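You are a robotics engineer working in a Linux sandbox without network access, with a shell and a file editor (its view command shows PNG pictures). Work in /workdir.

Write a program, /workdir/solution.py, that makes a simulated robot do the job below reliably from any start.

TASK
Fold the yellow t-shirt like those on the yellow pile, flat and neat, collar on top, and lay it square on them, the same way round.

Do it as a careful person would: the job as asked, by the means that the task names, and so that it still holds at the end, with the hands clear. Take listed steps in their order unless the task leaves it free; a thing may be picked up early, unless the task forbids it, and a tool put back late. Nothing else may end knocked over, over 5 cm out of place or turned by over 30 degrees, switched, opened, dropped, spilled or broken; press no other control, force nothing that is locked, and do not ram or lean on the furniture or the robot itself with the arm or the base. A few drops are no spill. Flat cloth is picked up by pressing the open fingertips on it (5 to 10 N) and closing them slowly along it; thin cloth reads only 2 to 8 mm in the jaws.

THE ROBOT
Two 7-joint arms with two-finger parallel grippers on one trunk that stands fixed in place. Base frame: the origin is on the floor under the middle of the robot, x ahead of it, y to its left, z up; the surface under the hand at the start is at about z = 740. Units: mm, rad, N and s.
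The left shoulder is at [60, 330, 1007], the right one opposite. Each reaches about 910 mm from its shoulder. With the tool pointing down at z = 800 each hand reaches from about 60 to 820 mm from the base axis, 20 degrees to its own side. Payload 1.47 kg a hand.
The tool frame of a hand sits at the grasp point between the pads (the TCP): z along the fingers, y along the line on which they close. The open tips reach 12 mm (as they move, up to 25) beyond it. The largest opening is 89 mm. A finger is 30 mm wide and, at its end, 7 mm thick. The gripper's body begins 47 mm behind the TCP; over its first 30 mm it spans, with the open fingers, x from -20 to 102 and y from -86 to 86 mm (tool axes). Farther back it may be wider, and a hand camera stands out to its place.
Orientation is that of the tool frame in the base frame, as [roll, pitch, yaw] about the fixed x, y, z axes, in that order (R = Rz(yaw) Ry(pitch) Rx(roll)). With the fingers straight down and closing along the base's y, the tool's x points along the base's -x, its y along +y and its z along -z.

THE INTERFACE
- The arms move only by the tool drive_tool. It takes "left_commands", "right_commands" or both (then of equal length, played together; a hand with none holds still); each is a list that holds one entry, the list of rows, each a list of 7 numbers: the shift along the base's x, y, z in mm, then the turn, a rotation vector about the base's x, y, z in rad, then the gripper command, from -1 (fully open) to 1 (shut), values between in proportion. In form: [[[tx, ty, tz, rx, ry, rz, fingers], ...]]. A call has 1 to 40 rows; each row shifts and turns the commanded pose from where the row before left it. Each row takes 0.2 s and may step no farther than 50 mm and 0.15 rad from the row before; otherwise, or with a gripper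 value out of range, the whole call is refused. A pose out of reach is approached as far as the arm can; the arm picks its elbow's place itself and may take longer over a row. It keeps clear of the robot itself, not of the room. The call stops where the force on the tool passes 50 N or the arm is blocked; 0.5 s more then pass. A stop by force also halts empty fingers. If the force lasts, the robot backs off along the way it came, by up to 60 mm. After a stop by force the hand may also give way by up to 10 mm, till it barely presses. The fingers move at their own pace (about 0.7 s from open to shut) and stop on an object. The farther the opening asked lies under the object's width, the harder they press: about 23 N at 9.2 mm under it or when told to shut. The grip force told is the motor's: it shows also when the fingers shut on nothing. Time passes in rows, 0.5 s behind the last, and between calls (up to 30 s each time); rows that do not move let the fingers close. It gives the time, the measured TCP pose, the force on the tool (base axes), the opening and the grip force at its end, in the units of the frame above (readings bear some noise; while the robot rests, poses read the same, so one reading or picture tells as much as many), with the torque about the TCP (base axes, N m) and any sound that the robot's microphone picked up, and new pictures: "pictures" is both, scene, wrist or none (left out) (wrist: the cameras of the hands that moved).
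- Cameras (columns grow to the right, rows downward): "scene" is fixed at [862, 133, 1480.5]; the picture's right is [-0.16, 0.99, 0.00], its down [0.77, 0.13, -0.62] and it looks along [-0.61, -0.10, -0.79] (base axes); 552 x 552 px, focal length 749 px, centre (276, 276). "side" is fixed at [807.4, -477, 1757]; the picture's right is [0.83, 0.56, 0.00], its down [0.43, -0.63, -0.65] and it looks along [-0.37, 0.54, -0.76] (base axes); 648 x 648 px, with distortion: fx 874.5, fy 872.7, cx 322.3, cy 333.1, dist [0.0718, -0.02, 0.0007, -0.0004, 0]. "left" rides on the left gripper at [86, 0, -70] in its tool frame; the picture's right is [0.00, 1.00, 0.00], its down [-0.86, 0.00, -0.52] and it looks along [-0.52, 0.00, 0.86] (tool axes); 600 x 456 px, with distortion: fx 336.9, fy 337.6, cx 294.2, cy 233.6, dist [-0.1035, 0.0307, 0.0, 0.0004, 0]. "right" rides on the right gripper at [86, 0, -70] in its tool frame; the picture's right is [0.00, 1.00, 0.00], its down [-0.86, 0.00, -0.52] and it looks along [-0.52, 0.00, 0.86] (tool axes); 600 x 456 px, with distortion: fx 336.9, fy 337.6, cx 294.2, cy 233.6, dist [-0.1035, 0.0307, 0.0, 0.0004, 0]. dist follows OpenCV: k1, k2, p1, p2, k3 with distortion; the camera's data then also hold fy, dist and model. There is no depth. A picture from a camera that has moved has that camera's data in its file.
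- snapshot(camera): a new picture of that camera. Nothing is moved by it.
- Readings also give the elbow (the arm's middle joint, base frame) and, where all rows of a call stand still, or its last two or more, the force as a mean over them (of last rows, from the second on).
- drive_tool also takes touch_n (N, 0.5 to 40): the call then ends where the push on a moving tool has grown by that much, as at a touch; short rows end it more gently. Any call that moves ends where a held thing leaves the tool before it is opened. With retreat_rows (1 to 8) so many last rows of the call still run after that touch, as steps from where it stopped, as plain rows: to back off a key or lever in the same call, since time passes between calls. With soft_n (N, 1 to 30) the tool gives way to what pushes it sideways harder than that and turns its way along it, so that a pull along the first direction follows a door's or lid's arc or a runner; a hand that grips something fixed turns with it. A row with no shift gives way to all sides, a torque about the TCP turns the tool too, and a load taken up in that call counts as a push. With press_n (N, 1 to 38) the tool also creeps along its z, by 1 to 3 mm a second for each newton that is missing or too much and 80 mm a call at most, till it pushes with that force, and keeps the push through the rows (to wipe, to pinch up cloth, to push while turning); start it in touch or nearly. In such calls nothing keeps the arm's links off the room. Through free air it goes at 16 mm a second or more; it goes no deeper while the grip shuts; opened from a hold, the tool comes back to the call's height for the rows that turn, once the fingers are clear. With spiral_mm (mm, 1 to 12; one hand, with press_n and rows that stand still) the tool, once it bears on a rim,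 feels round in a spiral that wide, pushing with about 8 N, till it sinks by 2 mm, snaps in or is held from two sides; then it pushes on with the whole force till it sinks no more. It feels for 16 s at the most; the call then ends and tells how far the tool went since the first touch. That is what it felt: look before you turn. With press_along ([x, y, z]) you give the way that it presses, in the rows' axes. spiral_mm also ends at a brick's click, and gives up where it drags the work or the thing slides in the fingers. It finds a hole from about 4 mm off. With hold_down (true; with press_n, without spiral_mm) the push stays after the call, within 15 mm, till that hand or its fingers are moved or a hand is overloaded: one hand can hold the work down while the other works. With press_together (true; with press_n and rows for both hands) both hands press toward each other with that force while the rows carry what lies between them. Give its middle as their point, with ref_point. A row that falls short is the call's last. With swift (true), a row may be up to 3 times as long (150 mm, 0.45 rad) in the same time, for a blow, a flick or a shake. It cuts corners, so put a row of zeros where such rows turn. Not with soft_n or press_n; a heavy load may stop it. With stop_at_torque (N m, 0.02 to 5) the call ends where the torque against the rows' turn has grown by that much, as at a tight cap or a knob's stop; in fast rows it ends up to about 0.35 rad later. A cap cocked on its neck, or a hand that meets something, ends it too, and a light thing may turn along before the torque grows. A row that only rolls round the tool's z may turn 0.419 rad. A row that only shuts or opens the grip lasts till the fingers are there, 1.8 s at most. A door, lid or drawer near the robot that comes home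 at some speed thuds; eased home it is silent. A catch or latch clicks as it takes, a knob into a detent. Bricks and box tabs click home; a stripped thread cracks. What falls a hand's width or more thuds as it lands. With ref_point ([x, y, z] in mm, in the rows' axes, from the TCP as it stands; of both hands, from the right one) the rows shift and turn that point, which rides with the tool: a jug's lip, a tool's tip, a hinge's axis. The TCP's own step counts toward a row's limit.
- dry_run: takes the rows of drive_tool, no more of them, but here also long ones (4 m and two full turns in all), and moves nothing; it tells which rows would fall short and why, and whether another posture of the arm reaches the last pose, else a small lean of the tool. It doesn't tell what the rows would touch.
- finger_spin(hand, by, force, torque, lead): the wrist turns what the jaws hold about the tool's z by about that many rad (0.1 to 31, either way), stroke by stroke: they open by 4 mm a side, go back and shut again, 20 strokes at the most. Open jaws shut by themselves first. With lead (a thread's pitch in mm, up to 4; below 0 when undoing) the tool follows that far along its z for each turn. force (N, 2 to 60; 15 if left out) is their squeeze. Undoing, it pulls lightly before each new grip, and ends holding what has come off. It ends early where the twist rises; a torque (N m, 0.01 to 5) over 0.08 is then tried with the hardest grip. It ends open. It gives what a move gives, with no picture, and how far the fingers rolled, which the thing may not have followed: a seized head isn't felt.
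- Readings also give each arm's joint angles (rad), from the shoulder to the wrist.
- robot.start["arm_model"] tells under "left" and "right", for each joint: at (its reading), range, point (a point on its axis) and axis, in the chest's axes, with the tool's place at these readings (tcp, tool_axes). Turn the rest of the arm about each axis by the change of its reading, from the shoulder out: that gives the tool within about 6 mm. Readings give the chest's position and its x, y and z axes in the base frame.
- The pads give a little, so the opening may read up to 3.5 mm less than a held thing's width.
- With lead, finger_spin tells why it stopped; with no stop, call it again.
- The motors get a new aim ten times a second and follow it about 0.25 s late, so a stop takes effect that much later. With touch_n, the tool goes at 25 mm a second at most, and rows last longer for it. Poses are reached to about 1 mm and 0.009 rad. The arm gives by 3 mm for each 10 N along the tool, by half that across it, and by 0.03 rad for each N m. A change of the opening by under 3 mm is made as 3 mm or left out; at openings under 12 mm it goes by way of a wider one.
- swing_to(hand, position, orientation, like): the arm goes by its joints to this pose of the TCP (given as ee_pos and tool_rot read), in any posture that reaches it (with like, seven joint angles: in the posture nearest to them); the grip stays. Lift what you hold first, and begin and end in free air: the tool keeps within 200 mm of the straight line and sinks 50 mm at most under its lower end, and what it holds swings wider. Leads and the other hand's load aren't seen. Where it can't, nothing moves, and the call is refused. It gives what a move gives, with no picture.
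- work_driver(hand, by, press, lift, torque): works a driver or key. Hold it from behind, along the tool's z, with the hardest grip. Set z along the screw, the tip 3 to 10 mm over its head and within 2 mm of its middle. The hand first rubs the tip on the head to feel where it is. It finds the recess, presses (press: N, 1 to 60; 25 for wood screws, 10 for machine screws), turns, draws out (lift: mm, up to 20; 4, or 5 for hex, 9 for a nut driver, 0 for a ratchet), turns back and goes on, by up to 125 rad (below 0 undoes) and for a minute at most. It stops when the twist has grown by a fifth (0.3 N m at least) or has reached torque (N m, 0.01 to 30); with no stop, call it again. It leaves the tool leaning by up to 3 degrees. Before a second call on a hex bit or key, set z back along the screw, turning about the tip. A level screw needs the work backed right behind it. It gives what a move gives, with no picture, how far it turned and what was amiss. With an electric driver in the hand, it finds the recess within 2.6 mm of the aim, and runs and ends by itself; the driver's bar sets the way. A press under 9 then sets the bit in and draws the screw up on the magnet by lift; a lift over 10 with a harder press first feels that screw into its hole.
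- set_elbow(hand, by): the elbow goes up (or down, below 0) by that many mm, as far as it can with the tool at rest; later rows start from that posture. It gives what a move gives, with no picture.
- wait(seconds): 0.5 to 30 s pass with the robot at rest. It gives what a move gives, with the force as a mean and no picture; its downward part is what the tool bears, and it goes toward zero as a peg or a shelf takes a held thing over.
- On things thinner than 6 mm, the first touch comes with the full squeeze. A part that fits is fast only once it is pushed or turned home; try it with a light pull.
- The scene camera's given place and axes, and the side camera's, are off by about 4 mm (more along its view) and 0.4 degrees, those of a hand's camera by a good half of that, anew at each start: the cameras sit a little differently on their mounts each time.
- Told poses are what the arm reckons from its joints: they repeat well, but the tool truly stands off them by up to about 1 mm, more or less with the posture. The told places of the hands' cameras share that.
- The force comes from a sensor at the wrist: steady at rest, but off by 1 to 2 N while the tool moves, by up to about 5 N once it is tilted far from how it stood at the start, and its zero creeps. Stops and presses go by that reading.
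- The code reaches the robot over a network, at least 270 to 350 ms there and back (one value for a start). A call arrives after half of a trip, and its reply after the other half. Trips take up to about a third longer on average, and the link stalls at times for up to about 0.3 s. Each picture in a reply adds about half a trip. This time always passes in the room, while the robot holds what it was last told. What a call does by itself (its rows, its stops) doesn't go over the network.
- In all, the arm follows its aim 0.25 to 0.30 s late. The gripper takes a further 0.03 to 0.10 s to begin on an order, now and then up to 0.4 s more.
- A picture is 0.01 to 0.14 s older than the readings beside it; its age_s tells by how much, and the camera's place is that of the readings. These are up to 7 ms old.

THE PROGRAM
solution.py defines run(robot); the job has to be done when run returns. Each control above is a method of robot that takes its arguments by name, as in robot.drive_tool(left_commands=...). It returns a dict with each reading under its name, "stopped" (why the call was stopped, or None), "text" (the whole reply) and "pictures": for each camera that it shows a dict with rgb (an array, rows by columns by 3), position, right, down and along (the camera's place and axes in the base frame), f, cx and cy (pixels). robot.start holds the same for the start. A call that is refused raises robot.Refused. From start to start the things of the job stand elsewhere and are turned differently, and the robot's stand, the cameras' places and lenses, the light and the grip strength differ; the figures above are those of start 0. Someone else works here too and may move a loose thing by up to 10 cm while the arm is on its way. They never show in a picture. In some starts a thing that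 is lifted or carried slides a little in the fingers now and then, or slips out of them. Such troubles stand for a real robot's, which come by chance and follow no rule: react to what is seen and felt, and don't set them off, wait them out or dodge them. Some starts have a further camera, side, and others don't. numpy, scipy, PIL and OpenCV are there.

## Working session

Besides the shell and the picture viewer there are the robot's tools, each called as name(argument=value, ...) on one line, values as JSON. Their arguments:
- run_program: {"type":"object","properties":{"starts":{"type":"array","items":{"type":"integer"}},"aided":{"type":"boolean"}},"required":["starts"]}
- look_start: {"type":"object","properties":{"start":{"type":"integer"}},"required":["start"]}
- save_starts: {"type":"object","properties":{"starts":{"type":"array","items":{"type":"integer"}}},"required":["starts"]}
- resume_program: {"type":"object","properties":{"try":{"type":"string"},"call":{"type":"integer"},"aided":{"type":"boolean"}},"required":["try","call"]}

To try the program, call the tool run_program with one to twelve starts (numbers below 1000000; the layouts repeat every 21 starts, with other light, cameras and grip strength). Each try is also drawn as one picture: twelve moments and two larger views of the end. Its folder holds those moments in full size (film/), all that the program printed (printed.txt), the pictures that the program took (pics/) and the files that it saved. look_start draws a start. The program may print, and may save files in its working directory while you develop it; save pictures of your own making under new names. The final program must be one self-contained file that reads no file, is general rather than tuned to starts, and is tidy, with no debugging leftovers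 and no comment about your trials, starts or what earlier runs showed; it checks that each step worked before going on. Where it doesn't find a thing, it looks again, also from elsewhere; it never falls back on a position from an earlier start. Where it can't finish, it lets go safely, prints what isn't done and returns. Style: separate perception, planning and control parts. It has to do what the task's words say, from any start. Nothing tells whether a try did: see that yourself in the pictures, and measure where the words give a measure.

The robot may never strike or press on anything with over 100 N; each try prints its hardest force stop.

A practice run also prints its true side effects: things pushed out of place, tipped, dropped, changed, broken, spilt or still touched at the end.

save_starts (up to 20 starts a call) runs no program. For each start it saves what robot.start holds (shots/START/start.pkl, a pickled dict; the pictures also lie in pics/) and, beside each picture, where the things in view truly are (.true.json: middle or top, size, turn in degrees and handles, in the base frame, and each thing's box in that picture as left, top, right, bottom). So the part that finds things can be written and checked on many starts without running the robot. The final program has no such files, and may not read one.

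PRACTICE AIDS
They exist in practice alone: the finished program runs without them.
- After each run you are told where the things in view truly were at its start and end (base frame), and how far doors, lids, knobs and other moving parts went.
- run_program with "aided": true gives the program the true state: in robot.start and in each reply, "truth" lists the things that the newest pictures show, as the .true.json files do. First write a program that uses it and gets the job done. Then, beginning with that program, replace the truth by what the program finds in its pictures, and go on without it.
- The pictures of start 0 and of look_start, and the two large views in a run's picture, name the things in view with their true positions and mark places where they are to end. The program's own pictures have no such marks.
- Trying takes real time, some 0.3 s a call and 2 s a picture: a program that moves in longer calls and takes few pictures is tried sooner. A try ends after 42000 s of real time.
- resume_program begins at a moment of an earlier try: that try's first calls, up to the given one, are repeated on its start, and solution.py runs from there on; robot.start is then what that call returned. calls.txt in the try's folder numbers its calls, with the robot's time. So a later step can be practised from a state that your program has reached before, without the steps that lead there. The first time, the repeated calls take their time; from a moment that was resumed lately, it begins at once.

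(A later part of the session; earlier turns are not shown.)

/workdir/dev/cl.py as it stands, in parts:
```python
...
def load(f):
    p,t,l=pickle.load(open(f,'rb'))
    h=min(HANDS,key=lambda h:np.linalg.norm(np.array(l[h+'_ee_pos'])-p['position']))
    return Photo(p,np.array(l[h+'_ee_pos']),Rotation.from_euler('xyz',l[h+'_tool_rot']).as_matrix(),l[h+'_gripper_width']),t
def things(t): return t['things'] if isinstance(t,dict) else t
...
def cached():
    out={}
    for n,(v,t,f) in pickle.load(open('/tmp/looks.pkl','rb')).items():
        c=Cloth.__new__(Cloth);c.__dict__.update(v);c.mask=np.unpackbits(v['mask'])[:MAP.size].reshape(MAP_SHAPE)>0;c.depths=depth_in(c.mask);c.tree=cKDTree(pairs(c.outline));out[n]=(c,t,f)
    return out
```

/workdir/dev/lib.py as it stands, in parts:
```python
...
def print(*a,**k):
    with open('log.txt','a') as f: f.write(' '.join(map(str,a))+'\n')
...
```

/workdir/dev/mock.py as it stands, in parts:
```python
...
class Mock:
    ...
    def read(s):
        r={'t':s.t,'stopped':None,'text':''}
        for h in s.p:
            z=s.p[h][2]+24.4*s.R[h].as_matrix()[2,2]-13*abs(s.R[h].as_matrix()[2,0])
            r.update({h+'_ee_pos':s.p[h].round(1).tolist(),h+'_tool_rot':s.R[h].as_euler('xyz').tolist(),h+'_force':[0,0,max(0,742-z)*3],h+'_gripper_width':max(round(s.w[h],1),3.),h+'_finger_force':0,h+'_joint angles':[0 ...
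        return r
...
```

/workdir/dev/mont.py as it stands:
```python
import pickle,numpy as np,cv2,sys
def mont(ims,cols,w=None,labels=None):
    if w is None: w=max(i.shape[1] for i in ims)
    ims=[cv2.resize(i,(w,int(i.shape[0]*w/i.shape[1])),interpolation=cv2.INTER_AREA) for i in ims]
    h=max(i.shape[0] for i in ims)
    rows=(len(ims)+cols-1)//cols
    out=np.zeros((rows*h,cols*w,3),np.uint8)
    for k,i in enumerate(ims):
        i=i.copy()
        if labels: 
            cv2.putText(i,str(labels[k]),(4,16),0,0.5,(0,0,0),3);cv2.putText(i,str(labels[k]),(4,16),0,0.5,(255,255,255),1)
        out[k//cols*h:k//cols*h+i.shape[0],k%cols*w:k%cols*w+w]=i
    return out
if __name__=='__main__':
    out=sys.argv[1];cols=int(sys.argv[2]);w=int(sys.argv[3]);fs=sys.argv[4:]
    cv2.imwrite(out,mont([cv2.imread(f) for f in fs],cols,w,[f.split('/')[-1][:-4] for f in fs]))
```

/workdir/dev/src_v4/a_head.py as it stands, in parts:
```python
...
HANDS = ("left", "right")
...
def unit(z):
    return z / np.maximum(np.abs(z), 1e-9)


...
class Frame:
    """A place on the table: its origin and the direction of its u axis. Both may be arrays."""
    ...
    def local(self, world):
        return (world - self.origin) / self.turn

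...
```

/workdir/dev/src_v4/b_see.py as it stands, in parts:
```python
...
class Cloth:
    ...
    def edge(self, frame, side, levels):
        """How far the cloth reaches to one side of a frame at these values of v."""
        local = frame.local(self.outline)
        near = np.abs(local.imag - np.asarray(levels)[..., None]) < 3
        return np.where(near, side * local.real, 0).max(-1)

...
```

View /workdir/runs/017_start1/film.png

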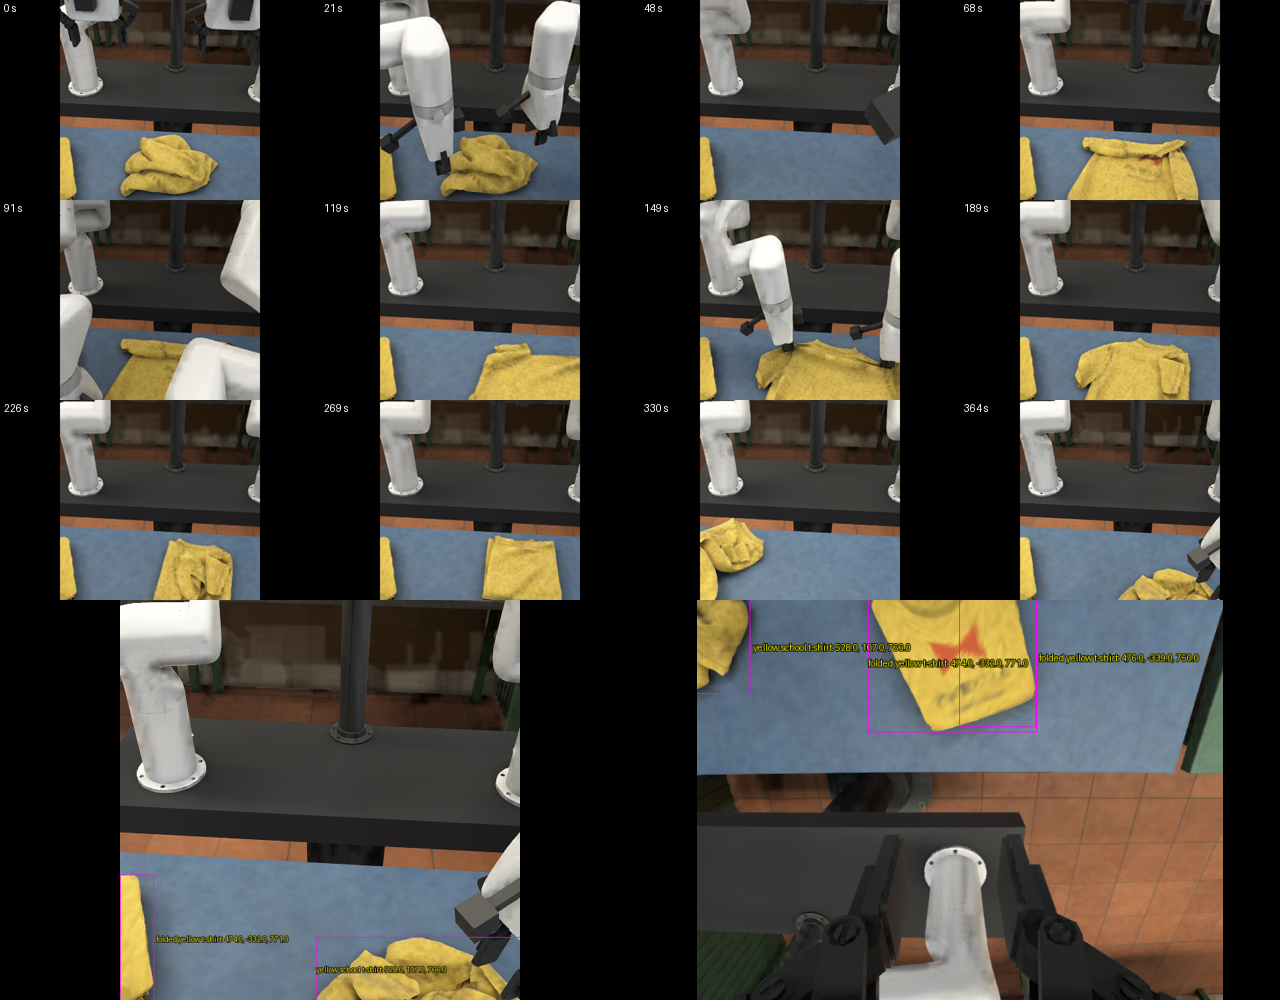

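```bash
cd /workdir && cat > dev/pp.py <<'E'
"""pp.py cols width run/pNN ... : raw pictures"""
import sys,pickle,glob,cv2,numpy as np
sys.path.insert(0,'dev')
from mont import mont
ims=[];lab=[]
for a in sys.argv[3:]:
    for f in sorted(glob.glob('runs/'+a+'*.pkl')):
        ims.append(pickle.load(open(f,'rb'))[0]['rgb'][...,::-1].copy());lab.append(f[5:-4])
cv2.imwrite('view/a.png',mont(ims,int(sys.argv[1]),int(sys.argv[2]),lab))
E
python dev/pp.py 3 500 017_start1/p05 017_start1/p06 017_start1/p08
```

```text
(no output)
```

View /workdir/view/a.png

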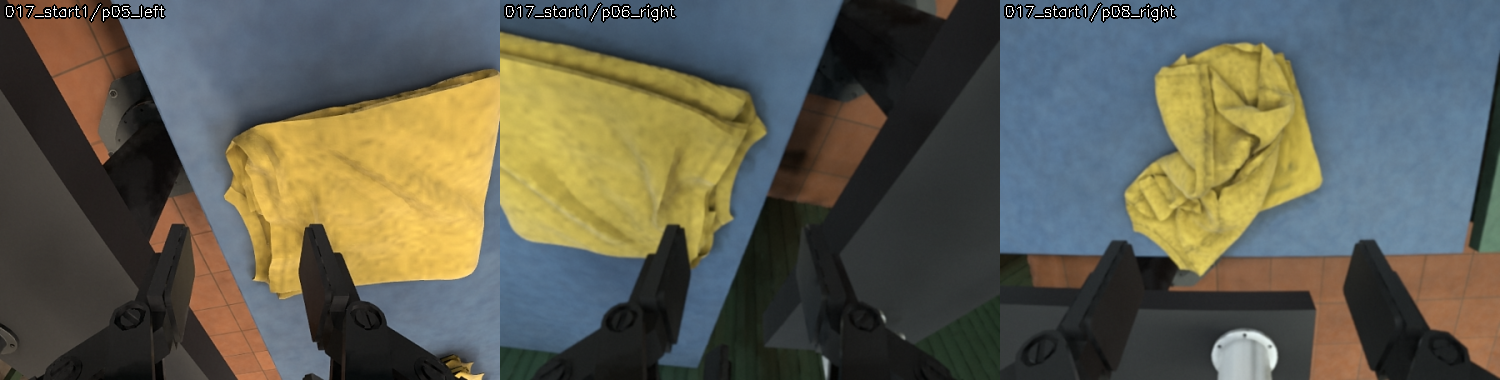

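```bash
cd /workdir && cat > /tmp/h1.py <<'E'
exec(open('dev/cl.py').read())
np.set_printoptions(precision=0,suppress=True,linewidth=200)
for d in ['016_start1','016_start7','016_start17']:
    fs=sorted(glob.glob('runs/'+d+'/p*.pkl'))[-9:]
    for f in fs:
        p,t,l=pickle.load(open(f,'rb'))
        s=[x for x in things(t or []) if 'school' in x['name']]
        if not s or l['left_gripper_width']>20: continue
        s=s[0]
        tips={h:np.array(l[h+'_ee_pos'])+24.4*Rotation.from_euler('xyz',l[h+'_tool_rot']).as_matrix()[:,2] for h in HANDS}
        m=(tips['left']+tips['right'])/2;F=Frame(complex(*m[:2]),unit(complex(*(tips['left']-tips['right'])[:2])))
        loc=lambda q:np.array([F.local(complex(*q[:2])).real,F.local(complex(*q[:2])).imag,q[2]-m[2]])
        print(f,'span',np.linalg.norm(tips['left']-tips['right']).round(),'w',l['left_gripper_width'],l['right_gripper_width'],*[loc(q) for q in s['own_corners']],'neck',loc(s['neck']))
E
python /tmp/h1.py; ls runs/016_start1/film runs/016_start7/film; python dev/pp.py 4 480 016_start1/p31 016_start1/p32 016_start7/p4[3-9] | head
```

```text
runs/016_start1/p31_left.pkl span 149.0 w 6.8 6.8 [  44.   14. -164.] [ -89.   24. -182.] [ -13.   22. -146.] [  58.    4. -141.] neck [ -15.  -17. -209.]
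runs/016_start1/p32_right.pkl span 149.0 w 6.8 6.8 [  43.   14. -164.] [ -89.   24. -182.] [ -13.   22. -146.] [  58.    4. -141.] neck [ -15.  -17. -209.]
runs/016_start7/p55_left.pkl span 157.0 w 7.6 7.2 [  88.    8. -164.] [ -89.   13. -192.] [ -55.   -1. -136.] [  41.   -2. -136.] neck [  11.  -14. -209.]
runs/016_start7/p56_right.pkl span 157.0 w 7.6 7.2 [  87.    5. -165.] [ -88.   11. -192.] [ -56.   -2. -136.] [  42.   -4. -136.] neck [  11.  -20. -208.]
runs/016_start17/p43_left.pkl span 140.0 w 8.0 7.2 [  45.   12. -176.] [ -76.   13. -180.] [ -57.    9. -119.] [  55.   -1. -107.] neck [ -27.  -13. -195.]
runs/016_start17/p44_right.pkl span 140.0 w 8.0 7.2 [  45.   13. -176.] [ -76.   14. -180.] [ -57.   10. -119.] [  54.   -1. -107.] neck [ -26.  -10. -195.]
runs/016_start1/film:
00_0s.png
01_21s.png
02_42s.png
03_62s.png
04_82s.png
05_104s.png
06_125s.png
07_157s.png
08_189s.png
09_226s.png
10_269s.png
11_312s.png

runs/016_start7/film:
00_0s.png
01_35s.png
02_55s.png
03_89s.png
04_121s.png
05_163s.png
06_200s.png
07_256s.png
08_326s.png
09_410s.png
10_481s.png
11_593s.png
```

```bash
cd /workdir && cat > dev/tr.py <<'E'
"""tr.py run_start... : true corners at each look in the frame of the last flat form"""
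exec(open('dev/cl.py').read())
for d in sys.argv[1:]:
    d='runs/'+d;F=None;last=None;print(d)
    for l in open(d+'/log.txt'):
        if 'snap' in l: last=l.split()[2]
        m=re.match(r'form F\[\((-?\d+),(-?\d+)\) (-?\d+)\] (.*)',l)
        if m:
            s=[x for x in things(pickle.load(open(f'{d}/{last}.pkl','rb'))[1]) if 'school' in x['name']][0]
            c=[complex(*q[:2]) for q in s['own_corners']];n=complex(*s['neck'][:2])
            if m[4].endswith('{}') or F is None: F=Frame(complex(int(m[1]),int(m[2])),np.exp(1j*np.radians(int(m[3]))))
            f=lambda z:f'({F.local(z).real:.0f},{F.local(z).imag:.0f})'
            print('  ',f(complex(int(m[1]),int(m[2]))),m[3],m[4],'| neck',f(n),'hem',f(c[0]),f(c[1]),'sleeve',f(c[2]),f(c[3]),'top',s['top_z'],'z',[q[2] for q in s['own_corners']])
E
python dev/tr.py 016_start1 016_start7 016_start17 016_start14 016_start5
```

```text
runs/016_start1
   (0,0) 83 427.98 {} | neck (-4,-6) hem (156,-426) (-148,-421) sleeve (-181,-111) (197,-107) top 765.0 z [750.0, 754.0, 741.0, 741.0]
   (-2,4) 82 431.53 {1: 98} | neck (-6,-3) hem (11,-420) (-146,-423) sleeve (-181,-111) (71,-67) top 771.0 z [756.0, 754.0, 741.0, 756.0]
   (-2,3) 81 433.61 {1: 102, -1: 82} | neck (-4,-2) hem (14,-421) (-18,-416) sleeve (2,-113) (87,-68) top 768.0 z [756.0, 754.0, 761.0, 755.0]
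   (-8,18) 89 215.81 {1: 111, -1: 83} | neck (-9,13) hem (40,9) (-15,-1) sleeve (8,-91) (89,-36) top 777.0 z [747.0, 744.0, 757.0, 751.0]
runs/016_start7
   (0,0) 51 434.43 {} | neck (-4,-14) hem (157,-438) (-156,-433) sleeve (-185,-118) (149,-117) top 761.0 z [742.0, 743.0, 741.0, 741.0]
   (0,0) 50 438.54 {} | neck (-3,-14) hem (157,-440) (-155,-434) sleeve (-191,-118) (143,-118) top 761.0 z [742.0, 752.0, 741.0, 741.0]
   (0,-0) 106 436.82 {} | neck (2,-9) hem (154,-433) (-156,-427) sleeve (-183,-110) (184,-123) top 764.0 z [742.0, 751.0, 741.0, 741.0]
   (2,3) 107 438.95 {-1: 87} | neck (5,-7) hem (152,-434) (-16,-429) sleeve (-9,-103) (184,-123) top 782.0 z [742.0, 757.0, 751.0, 741.0]
   (-2,1) 106 438.45 {-1: 94, 1: 89} | neck (-2,-10) hem (47,-433) (-27,-429) sleeve (-42,-106) (40,-102) top 775.0 z [755.0, 756.0, 749.0, 754.0]
   (2,12) 103 222.14 {-1: 109, 1: 93} | neck (2,3) hem (39,-27) (-39,-1) sleeve (-45,-87) (35,-92) top 788.0 z [751.0, 751.0, 749.0, 754.0]
runs/016_start17
   (-0,-0) -125 437.00 {} | neck (5,-10) hem (-152,-428) (153,-420) sleeve (242,-88) (-228,-93) top 760.0 z [755.0, 757.0, 751.0, 743.0]
   (0,0) 83 432.72 {} | neck (-4,-16) hem (158,-429) (-153,-427) sleeve (-175,-115) (191,-134) top 767.0 z [742.0, 742.0, 741.0, 741.0]
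   (0,0) 85 435.50 {1: 87} | neck (-14,-16) hem (37,-428) (-152,-427) sleeve (-175,-115) (46,-93) top 774.0 z [752.0, 742.0, 741.0, 759.0]
   (5,1) 83 436.90 {1: 99, -1: 83} | neck (-0,-14) hem (39,-427) (6,-422) sleeve (-16,-102) (76,-96) top 773.0 z [752.0, 758.0, 762.0, 756.0]
   (3,14) 86 221.39 {1: 99, -1: 87} | neck (-3,-6) hem (41,3) (-7,-11) sleeve (-16,-83) (73,-85) top 775.0 z [756.0, 744.0, 756.0, 750.0]
runs/016_start14
   (-0,-0) -172 423.68 {} | neck (2,-16) hem (151,-436) (-150,-420) sleeve (-178,-99) (182,-133) top 782.0 z [742.0, 749.0, 741.0, 747.0]
   (-1,0) -170 426.64 {1: 87} | neck (-0,-16) hem (44,-437) (-149,-420) sleeve (-178,-100) (30,-106) top 784.0 z [755.0, 748.0, 741.0, 760.0]
   (2,2) -171 431.46 {1: 88, -1: 91} | neck (2,-13) hem (42,-437) (-11,-422) sleeve (-57,-76) (34,-105) top 782.0 z [755.0, 763.0, 756.0, 759.0]
   (2,2) -172 209.94 {1: 102, -1: 88} | neck (1,-10) hem (45,-0) (-12,-6) sleeve (-56,-69) (36,-98) top 777.0 z [747.0, 753.0, 750.0, 756.0]
   (0,0) 59 428.17 {} | neck (5,-12) hem (148,-422) (-140,-426) sleeve (-216,-128) (199,-115) top 769.0 z [742.0, 742.0, 752.0, 749.0]
runs/016_start5
   (0,0) 59 434.81 {} | neck (-5,-16) hem (160,-436) (-157,-435) sleeve (-177,-116) (174,-128) top 762.0 z [742.0, 749.0, 741.0, 741.0]
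   (0,0) 84 437.18 {} | neck (-8,-12) hem (155,-434) (-164,-430) sleeve (-179,-114) (177,-128) top 763.0 z [743.0, 751.0, 741.0, 741.0]
```

```bash
cd /workdir && cat > dev/fd.py <<'E'
"""fd.py RUN... : side folds: grips in the form's frame, resulting reach at shoulder/mid/hem"""
exec(open('dev/cl.py').read())
C=cached()
for r in sys.argv[1:]:
  for d in sorted(glob.glob(f'runs/{r}_start*'),key=lambda s:int(s.split('start')[1])):
    k=-1;F=None;txt=open(d+'/log.txt').read().split('\n');infold=False
    for l in txt:
        if re.match(r'\s*> (look|lies_on_pile)\b',l): k+=1
        m=re.match(r'form F\[\((-?\d+),(-?\d+)\) (-?\d+)\] (.*)',l)
        if m: F=Frame(complex(int(m[1]),int(m[2])),np.exp(1j*np.radians(int(m[3]))))
        if l.startswith('> '): infold=l.startswith('> fold')
        if infold and '> take' in l:
            g=[(F.local(complex(int(a),int(b))),np.degrees(np.angle(np.exp(1j*np.radians(int(y)))/F.turn/1j))) for a,b,y in re.findall(r'P\[\((-?\d+),(-?\d+)\) h\d+ yaw(-?\d+)',l)]
            if g[0][0].real*g[1][0].real<0: continue
            g.sort(key=lambda z:-z[0].imag);side=int(np.sign(g[0][0].real))
            n=f"{r}/{d.split('start')[1]}/{k+1}"
            if n not in C: continue
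            e=C[n][0].edge(F,side,[-55,-100,-160,-220,-300,-390])
            print(n,f'@{np.degrees(np.angle(F.turn)):.0f}',*[f'({z.real:.0f},{z.imag:.0f})a{(a+90)%180-90:.0f}' for z,a in g],e.round().astype(int))
E
python dev/fd.py 016 014 011; grep -H "^flat" runs/016_start*/log.txt | sed 's/runs.016_start//;s/.log.txt//'; cat dev/cache.py
```

```text
016/1/4 @83 (173,-67)a0 (147,-411)a0 [92 93 92 92 90 84]
016/1/5 @82 (-183,-99)a0 (-133,-414)a0 [81 83 84 86 86 79]
016/5/7 @84 (175,-81)a0 (149,-421)a0 [63 68 74 83 89 94]
016/7/9 @106 (-181,-77)a0 (-147,-417)a0 [82 83 85 86 85 77]
016/7/10 @107 (179,-90)a0 (138,-425)a0 [87 89 87 86 82 75]
016/10/5 @-172 (-227,-103)a-30 (-144,-403)a0 [ 0  0  0 72 77 78]
016/13/10 @77 (196,-96)a15 (151,-413)a0 [77 81 84 88 91 88]
016/13/11 @79 (-174,-74)a0 (-151,-407)a0 [81 86 90 93 94 91]
016/14/5 @-172 (179,-90)a0 (152,-414)a0 [89 88 88 93 96 96]
016/14/6 @-170 (-162,-54)a-15 (-158,-399)a0 [ 0 88 91 97 99 91]
016/14/11 @59 (171,-64)a0 (142,-407)a30 [86 86 83 79 71 49]
016/17/7 @83 (177,-86)a0 (150,-417)a0 [ 86  90  93  99 102  99]
016/17/8 @85 (-183,-75)a0 (-157,-409)a0 [80 83 85 88 89 88]
016/18/5 @-5 (157,-66)a30 (147,-417)a-15 [152 182 212 165 162 161]
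016/18/6 @-5 (134,-76)a15 (142,-419)a-15 [ 44  82 106  78  91 107]
016/18/11 @82 (196,-105)a-75 (149,-423)a0 [30 37 44 51 56 60]
016/19/8 @-172 (-151,-66)a-75 (-144,-408)a15 [ 0  0  0 63 76 84]
1:flat 0.05 427.98 316.70 6.49 1256.00
10:flat 0.11 431.34 311.33 10.11 2568.00
10:flat 0.08 416.22 290.94 23.74 8308.00
10:flat 0.11 434.20 300.21 25.10 3392.00
10:flat 0.07 426.22 312.73 24.08 3152.00
13:flat 0.03 435.55 305.26 5.84 10444.00
13:flat 0.08 435.01 307.89 24.77 7976.00
13:flat 0.03 420.61 306.41 2.31 12528.00
13:flat 0.02 439.85 311.17 4.12 5744.00
13:flat 0.01 436.39 307.39 9.45 2100.00
14:flat 0.05 423.68 323.05 11.49 2772.00
14:flat 0.05 428.17 306.63 4.22 2060.00
17:flat 0.07 437.00 321.01 8.26 7152.00
17:flat 0.04 432.72 318.66 6.19 1592.00
18:flat 0.09 430.94 320.90 6.93 832.00
18:flat 0.03 436.85 317.58 10.33 1496.00
18:flat 0.06 432.79 282.66 20.17 10840.00
18:flat 0.03 438.93 320.51 4.35 396.00
19:flat 0.15 405.56 224.18 36.87 12440.00
19:flat 0.07 428.31 315.05 7.14 1308.00
3:flat 0.04 438.40 315.48 11.12 3032.00
3:flat 0.02 433.89 322.41 10.94 2136.00
3:flat 0.06 430.84 314.20 4.31 1524.00
3:flat 0.07 434.15 317.54 11.35 572.00
3:flat 0.06 431.51 319.85 12.87 2960.00
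5:flat 0.04 434.81 323.46 10.07 272.00
5:flat 0.02 437.18 325.77 6.81 188.00
7:flat 0.01 434.43 321.29 5.39 300.00
7:flat 0.03 436.18 307.08 6.36 3444.00
7:flat 0.02 438.54 317.47 5.58 304.00
7:flat 0.03 436.82 320.54 3.44 456.00
9:flat 0.09 432.83 312.84 17.67 9696.00
"""cache every look of the given runs as (name, Cloth, truth, rgb) in /tmp/looks.pkl"""
exec(open('dev/cl.py').read())
import os
old=pickle.load(open('/tmp/looks.pkl','rb')) if os.path.exists('/tmp/looks.pkl') else {}
for run in sys.argv[1:]:
  for d in sorted(glob.glob(f'runs/{run}_start*')):
    try: W=world(d)
    except Exception as e: continue
    if W[1] is None: continue
    L=looks(d)
    for k in range(1,len(L)):
        if not L[k]: continue
        c,ph=cloth(d,k,W)
        if not c.found: continue
        t=load(L[k][0])[1];s=[x for x in things(t or []) if 'school' in x['name']]
        v={a:b for a,b in vars(c).items() if a not in('tree','depths')};v['mask']=np.packbits(c.mask)
        old[f'{run}/{d.split("start")[1]}/{k}']=(v,s[0] if s else None,L[k])
pickle.dump(old,open('/tmp/looks.pkl','wb'));print(len(old))Traceback (most recent call last):
  File "/workdir/dev/fd.py", line 14, in <module>
    if g[0][0].real*g[1][0].real<0: continue
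                    ~^^^
IndexError: list index out of range
```

```bash
cd /workdir && cat dev/show.py | head -30; python dev/show.py 4 470 290 016/6/10 016/6/11 016/5/3 016/5/7 016/13/9 016/18/10 016/3/8 016/10/4
```

```text
"""show.py cols width half names... : cached looks as top views"""
exec(open('dev/cl.py').read())
C=pickle.load(open('/tmp/looks.pkl','rb'));cols,w,H=map(int,sys.argv[1:4]);ims=[];lab=[]
for n in sys.argv[4:]:
    v,t,f=C[n];F=Frame(v['middle'],-1j)
    im=draw(load(f[0])[0],F,H+1j*H,w/2/H,dots=[complex(*q[:2]) for q in t['own_corners']+[t['neck']]] if t else [])
    ims.append(im);lab.append(n+(f" {t['lies_open']}" if t else ''))
cv2.imwrite('view/a.png',mont(ims,cols,w,lab))
```

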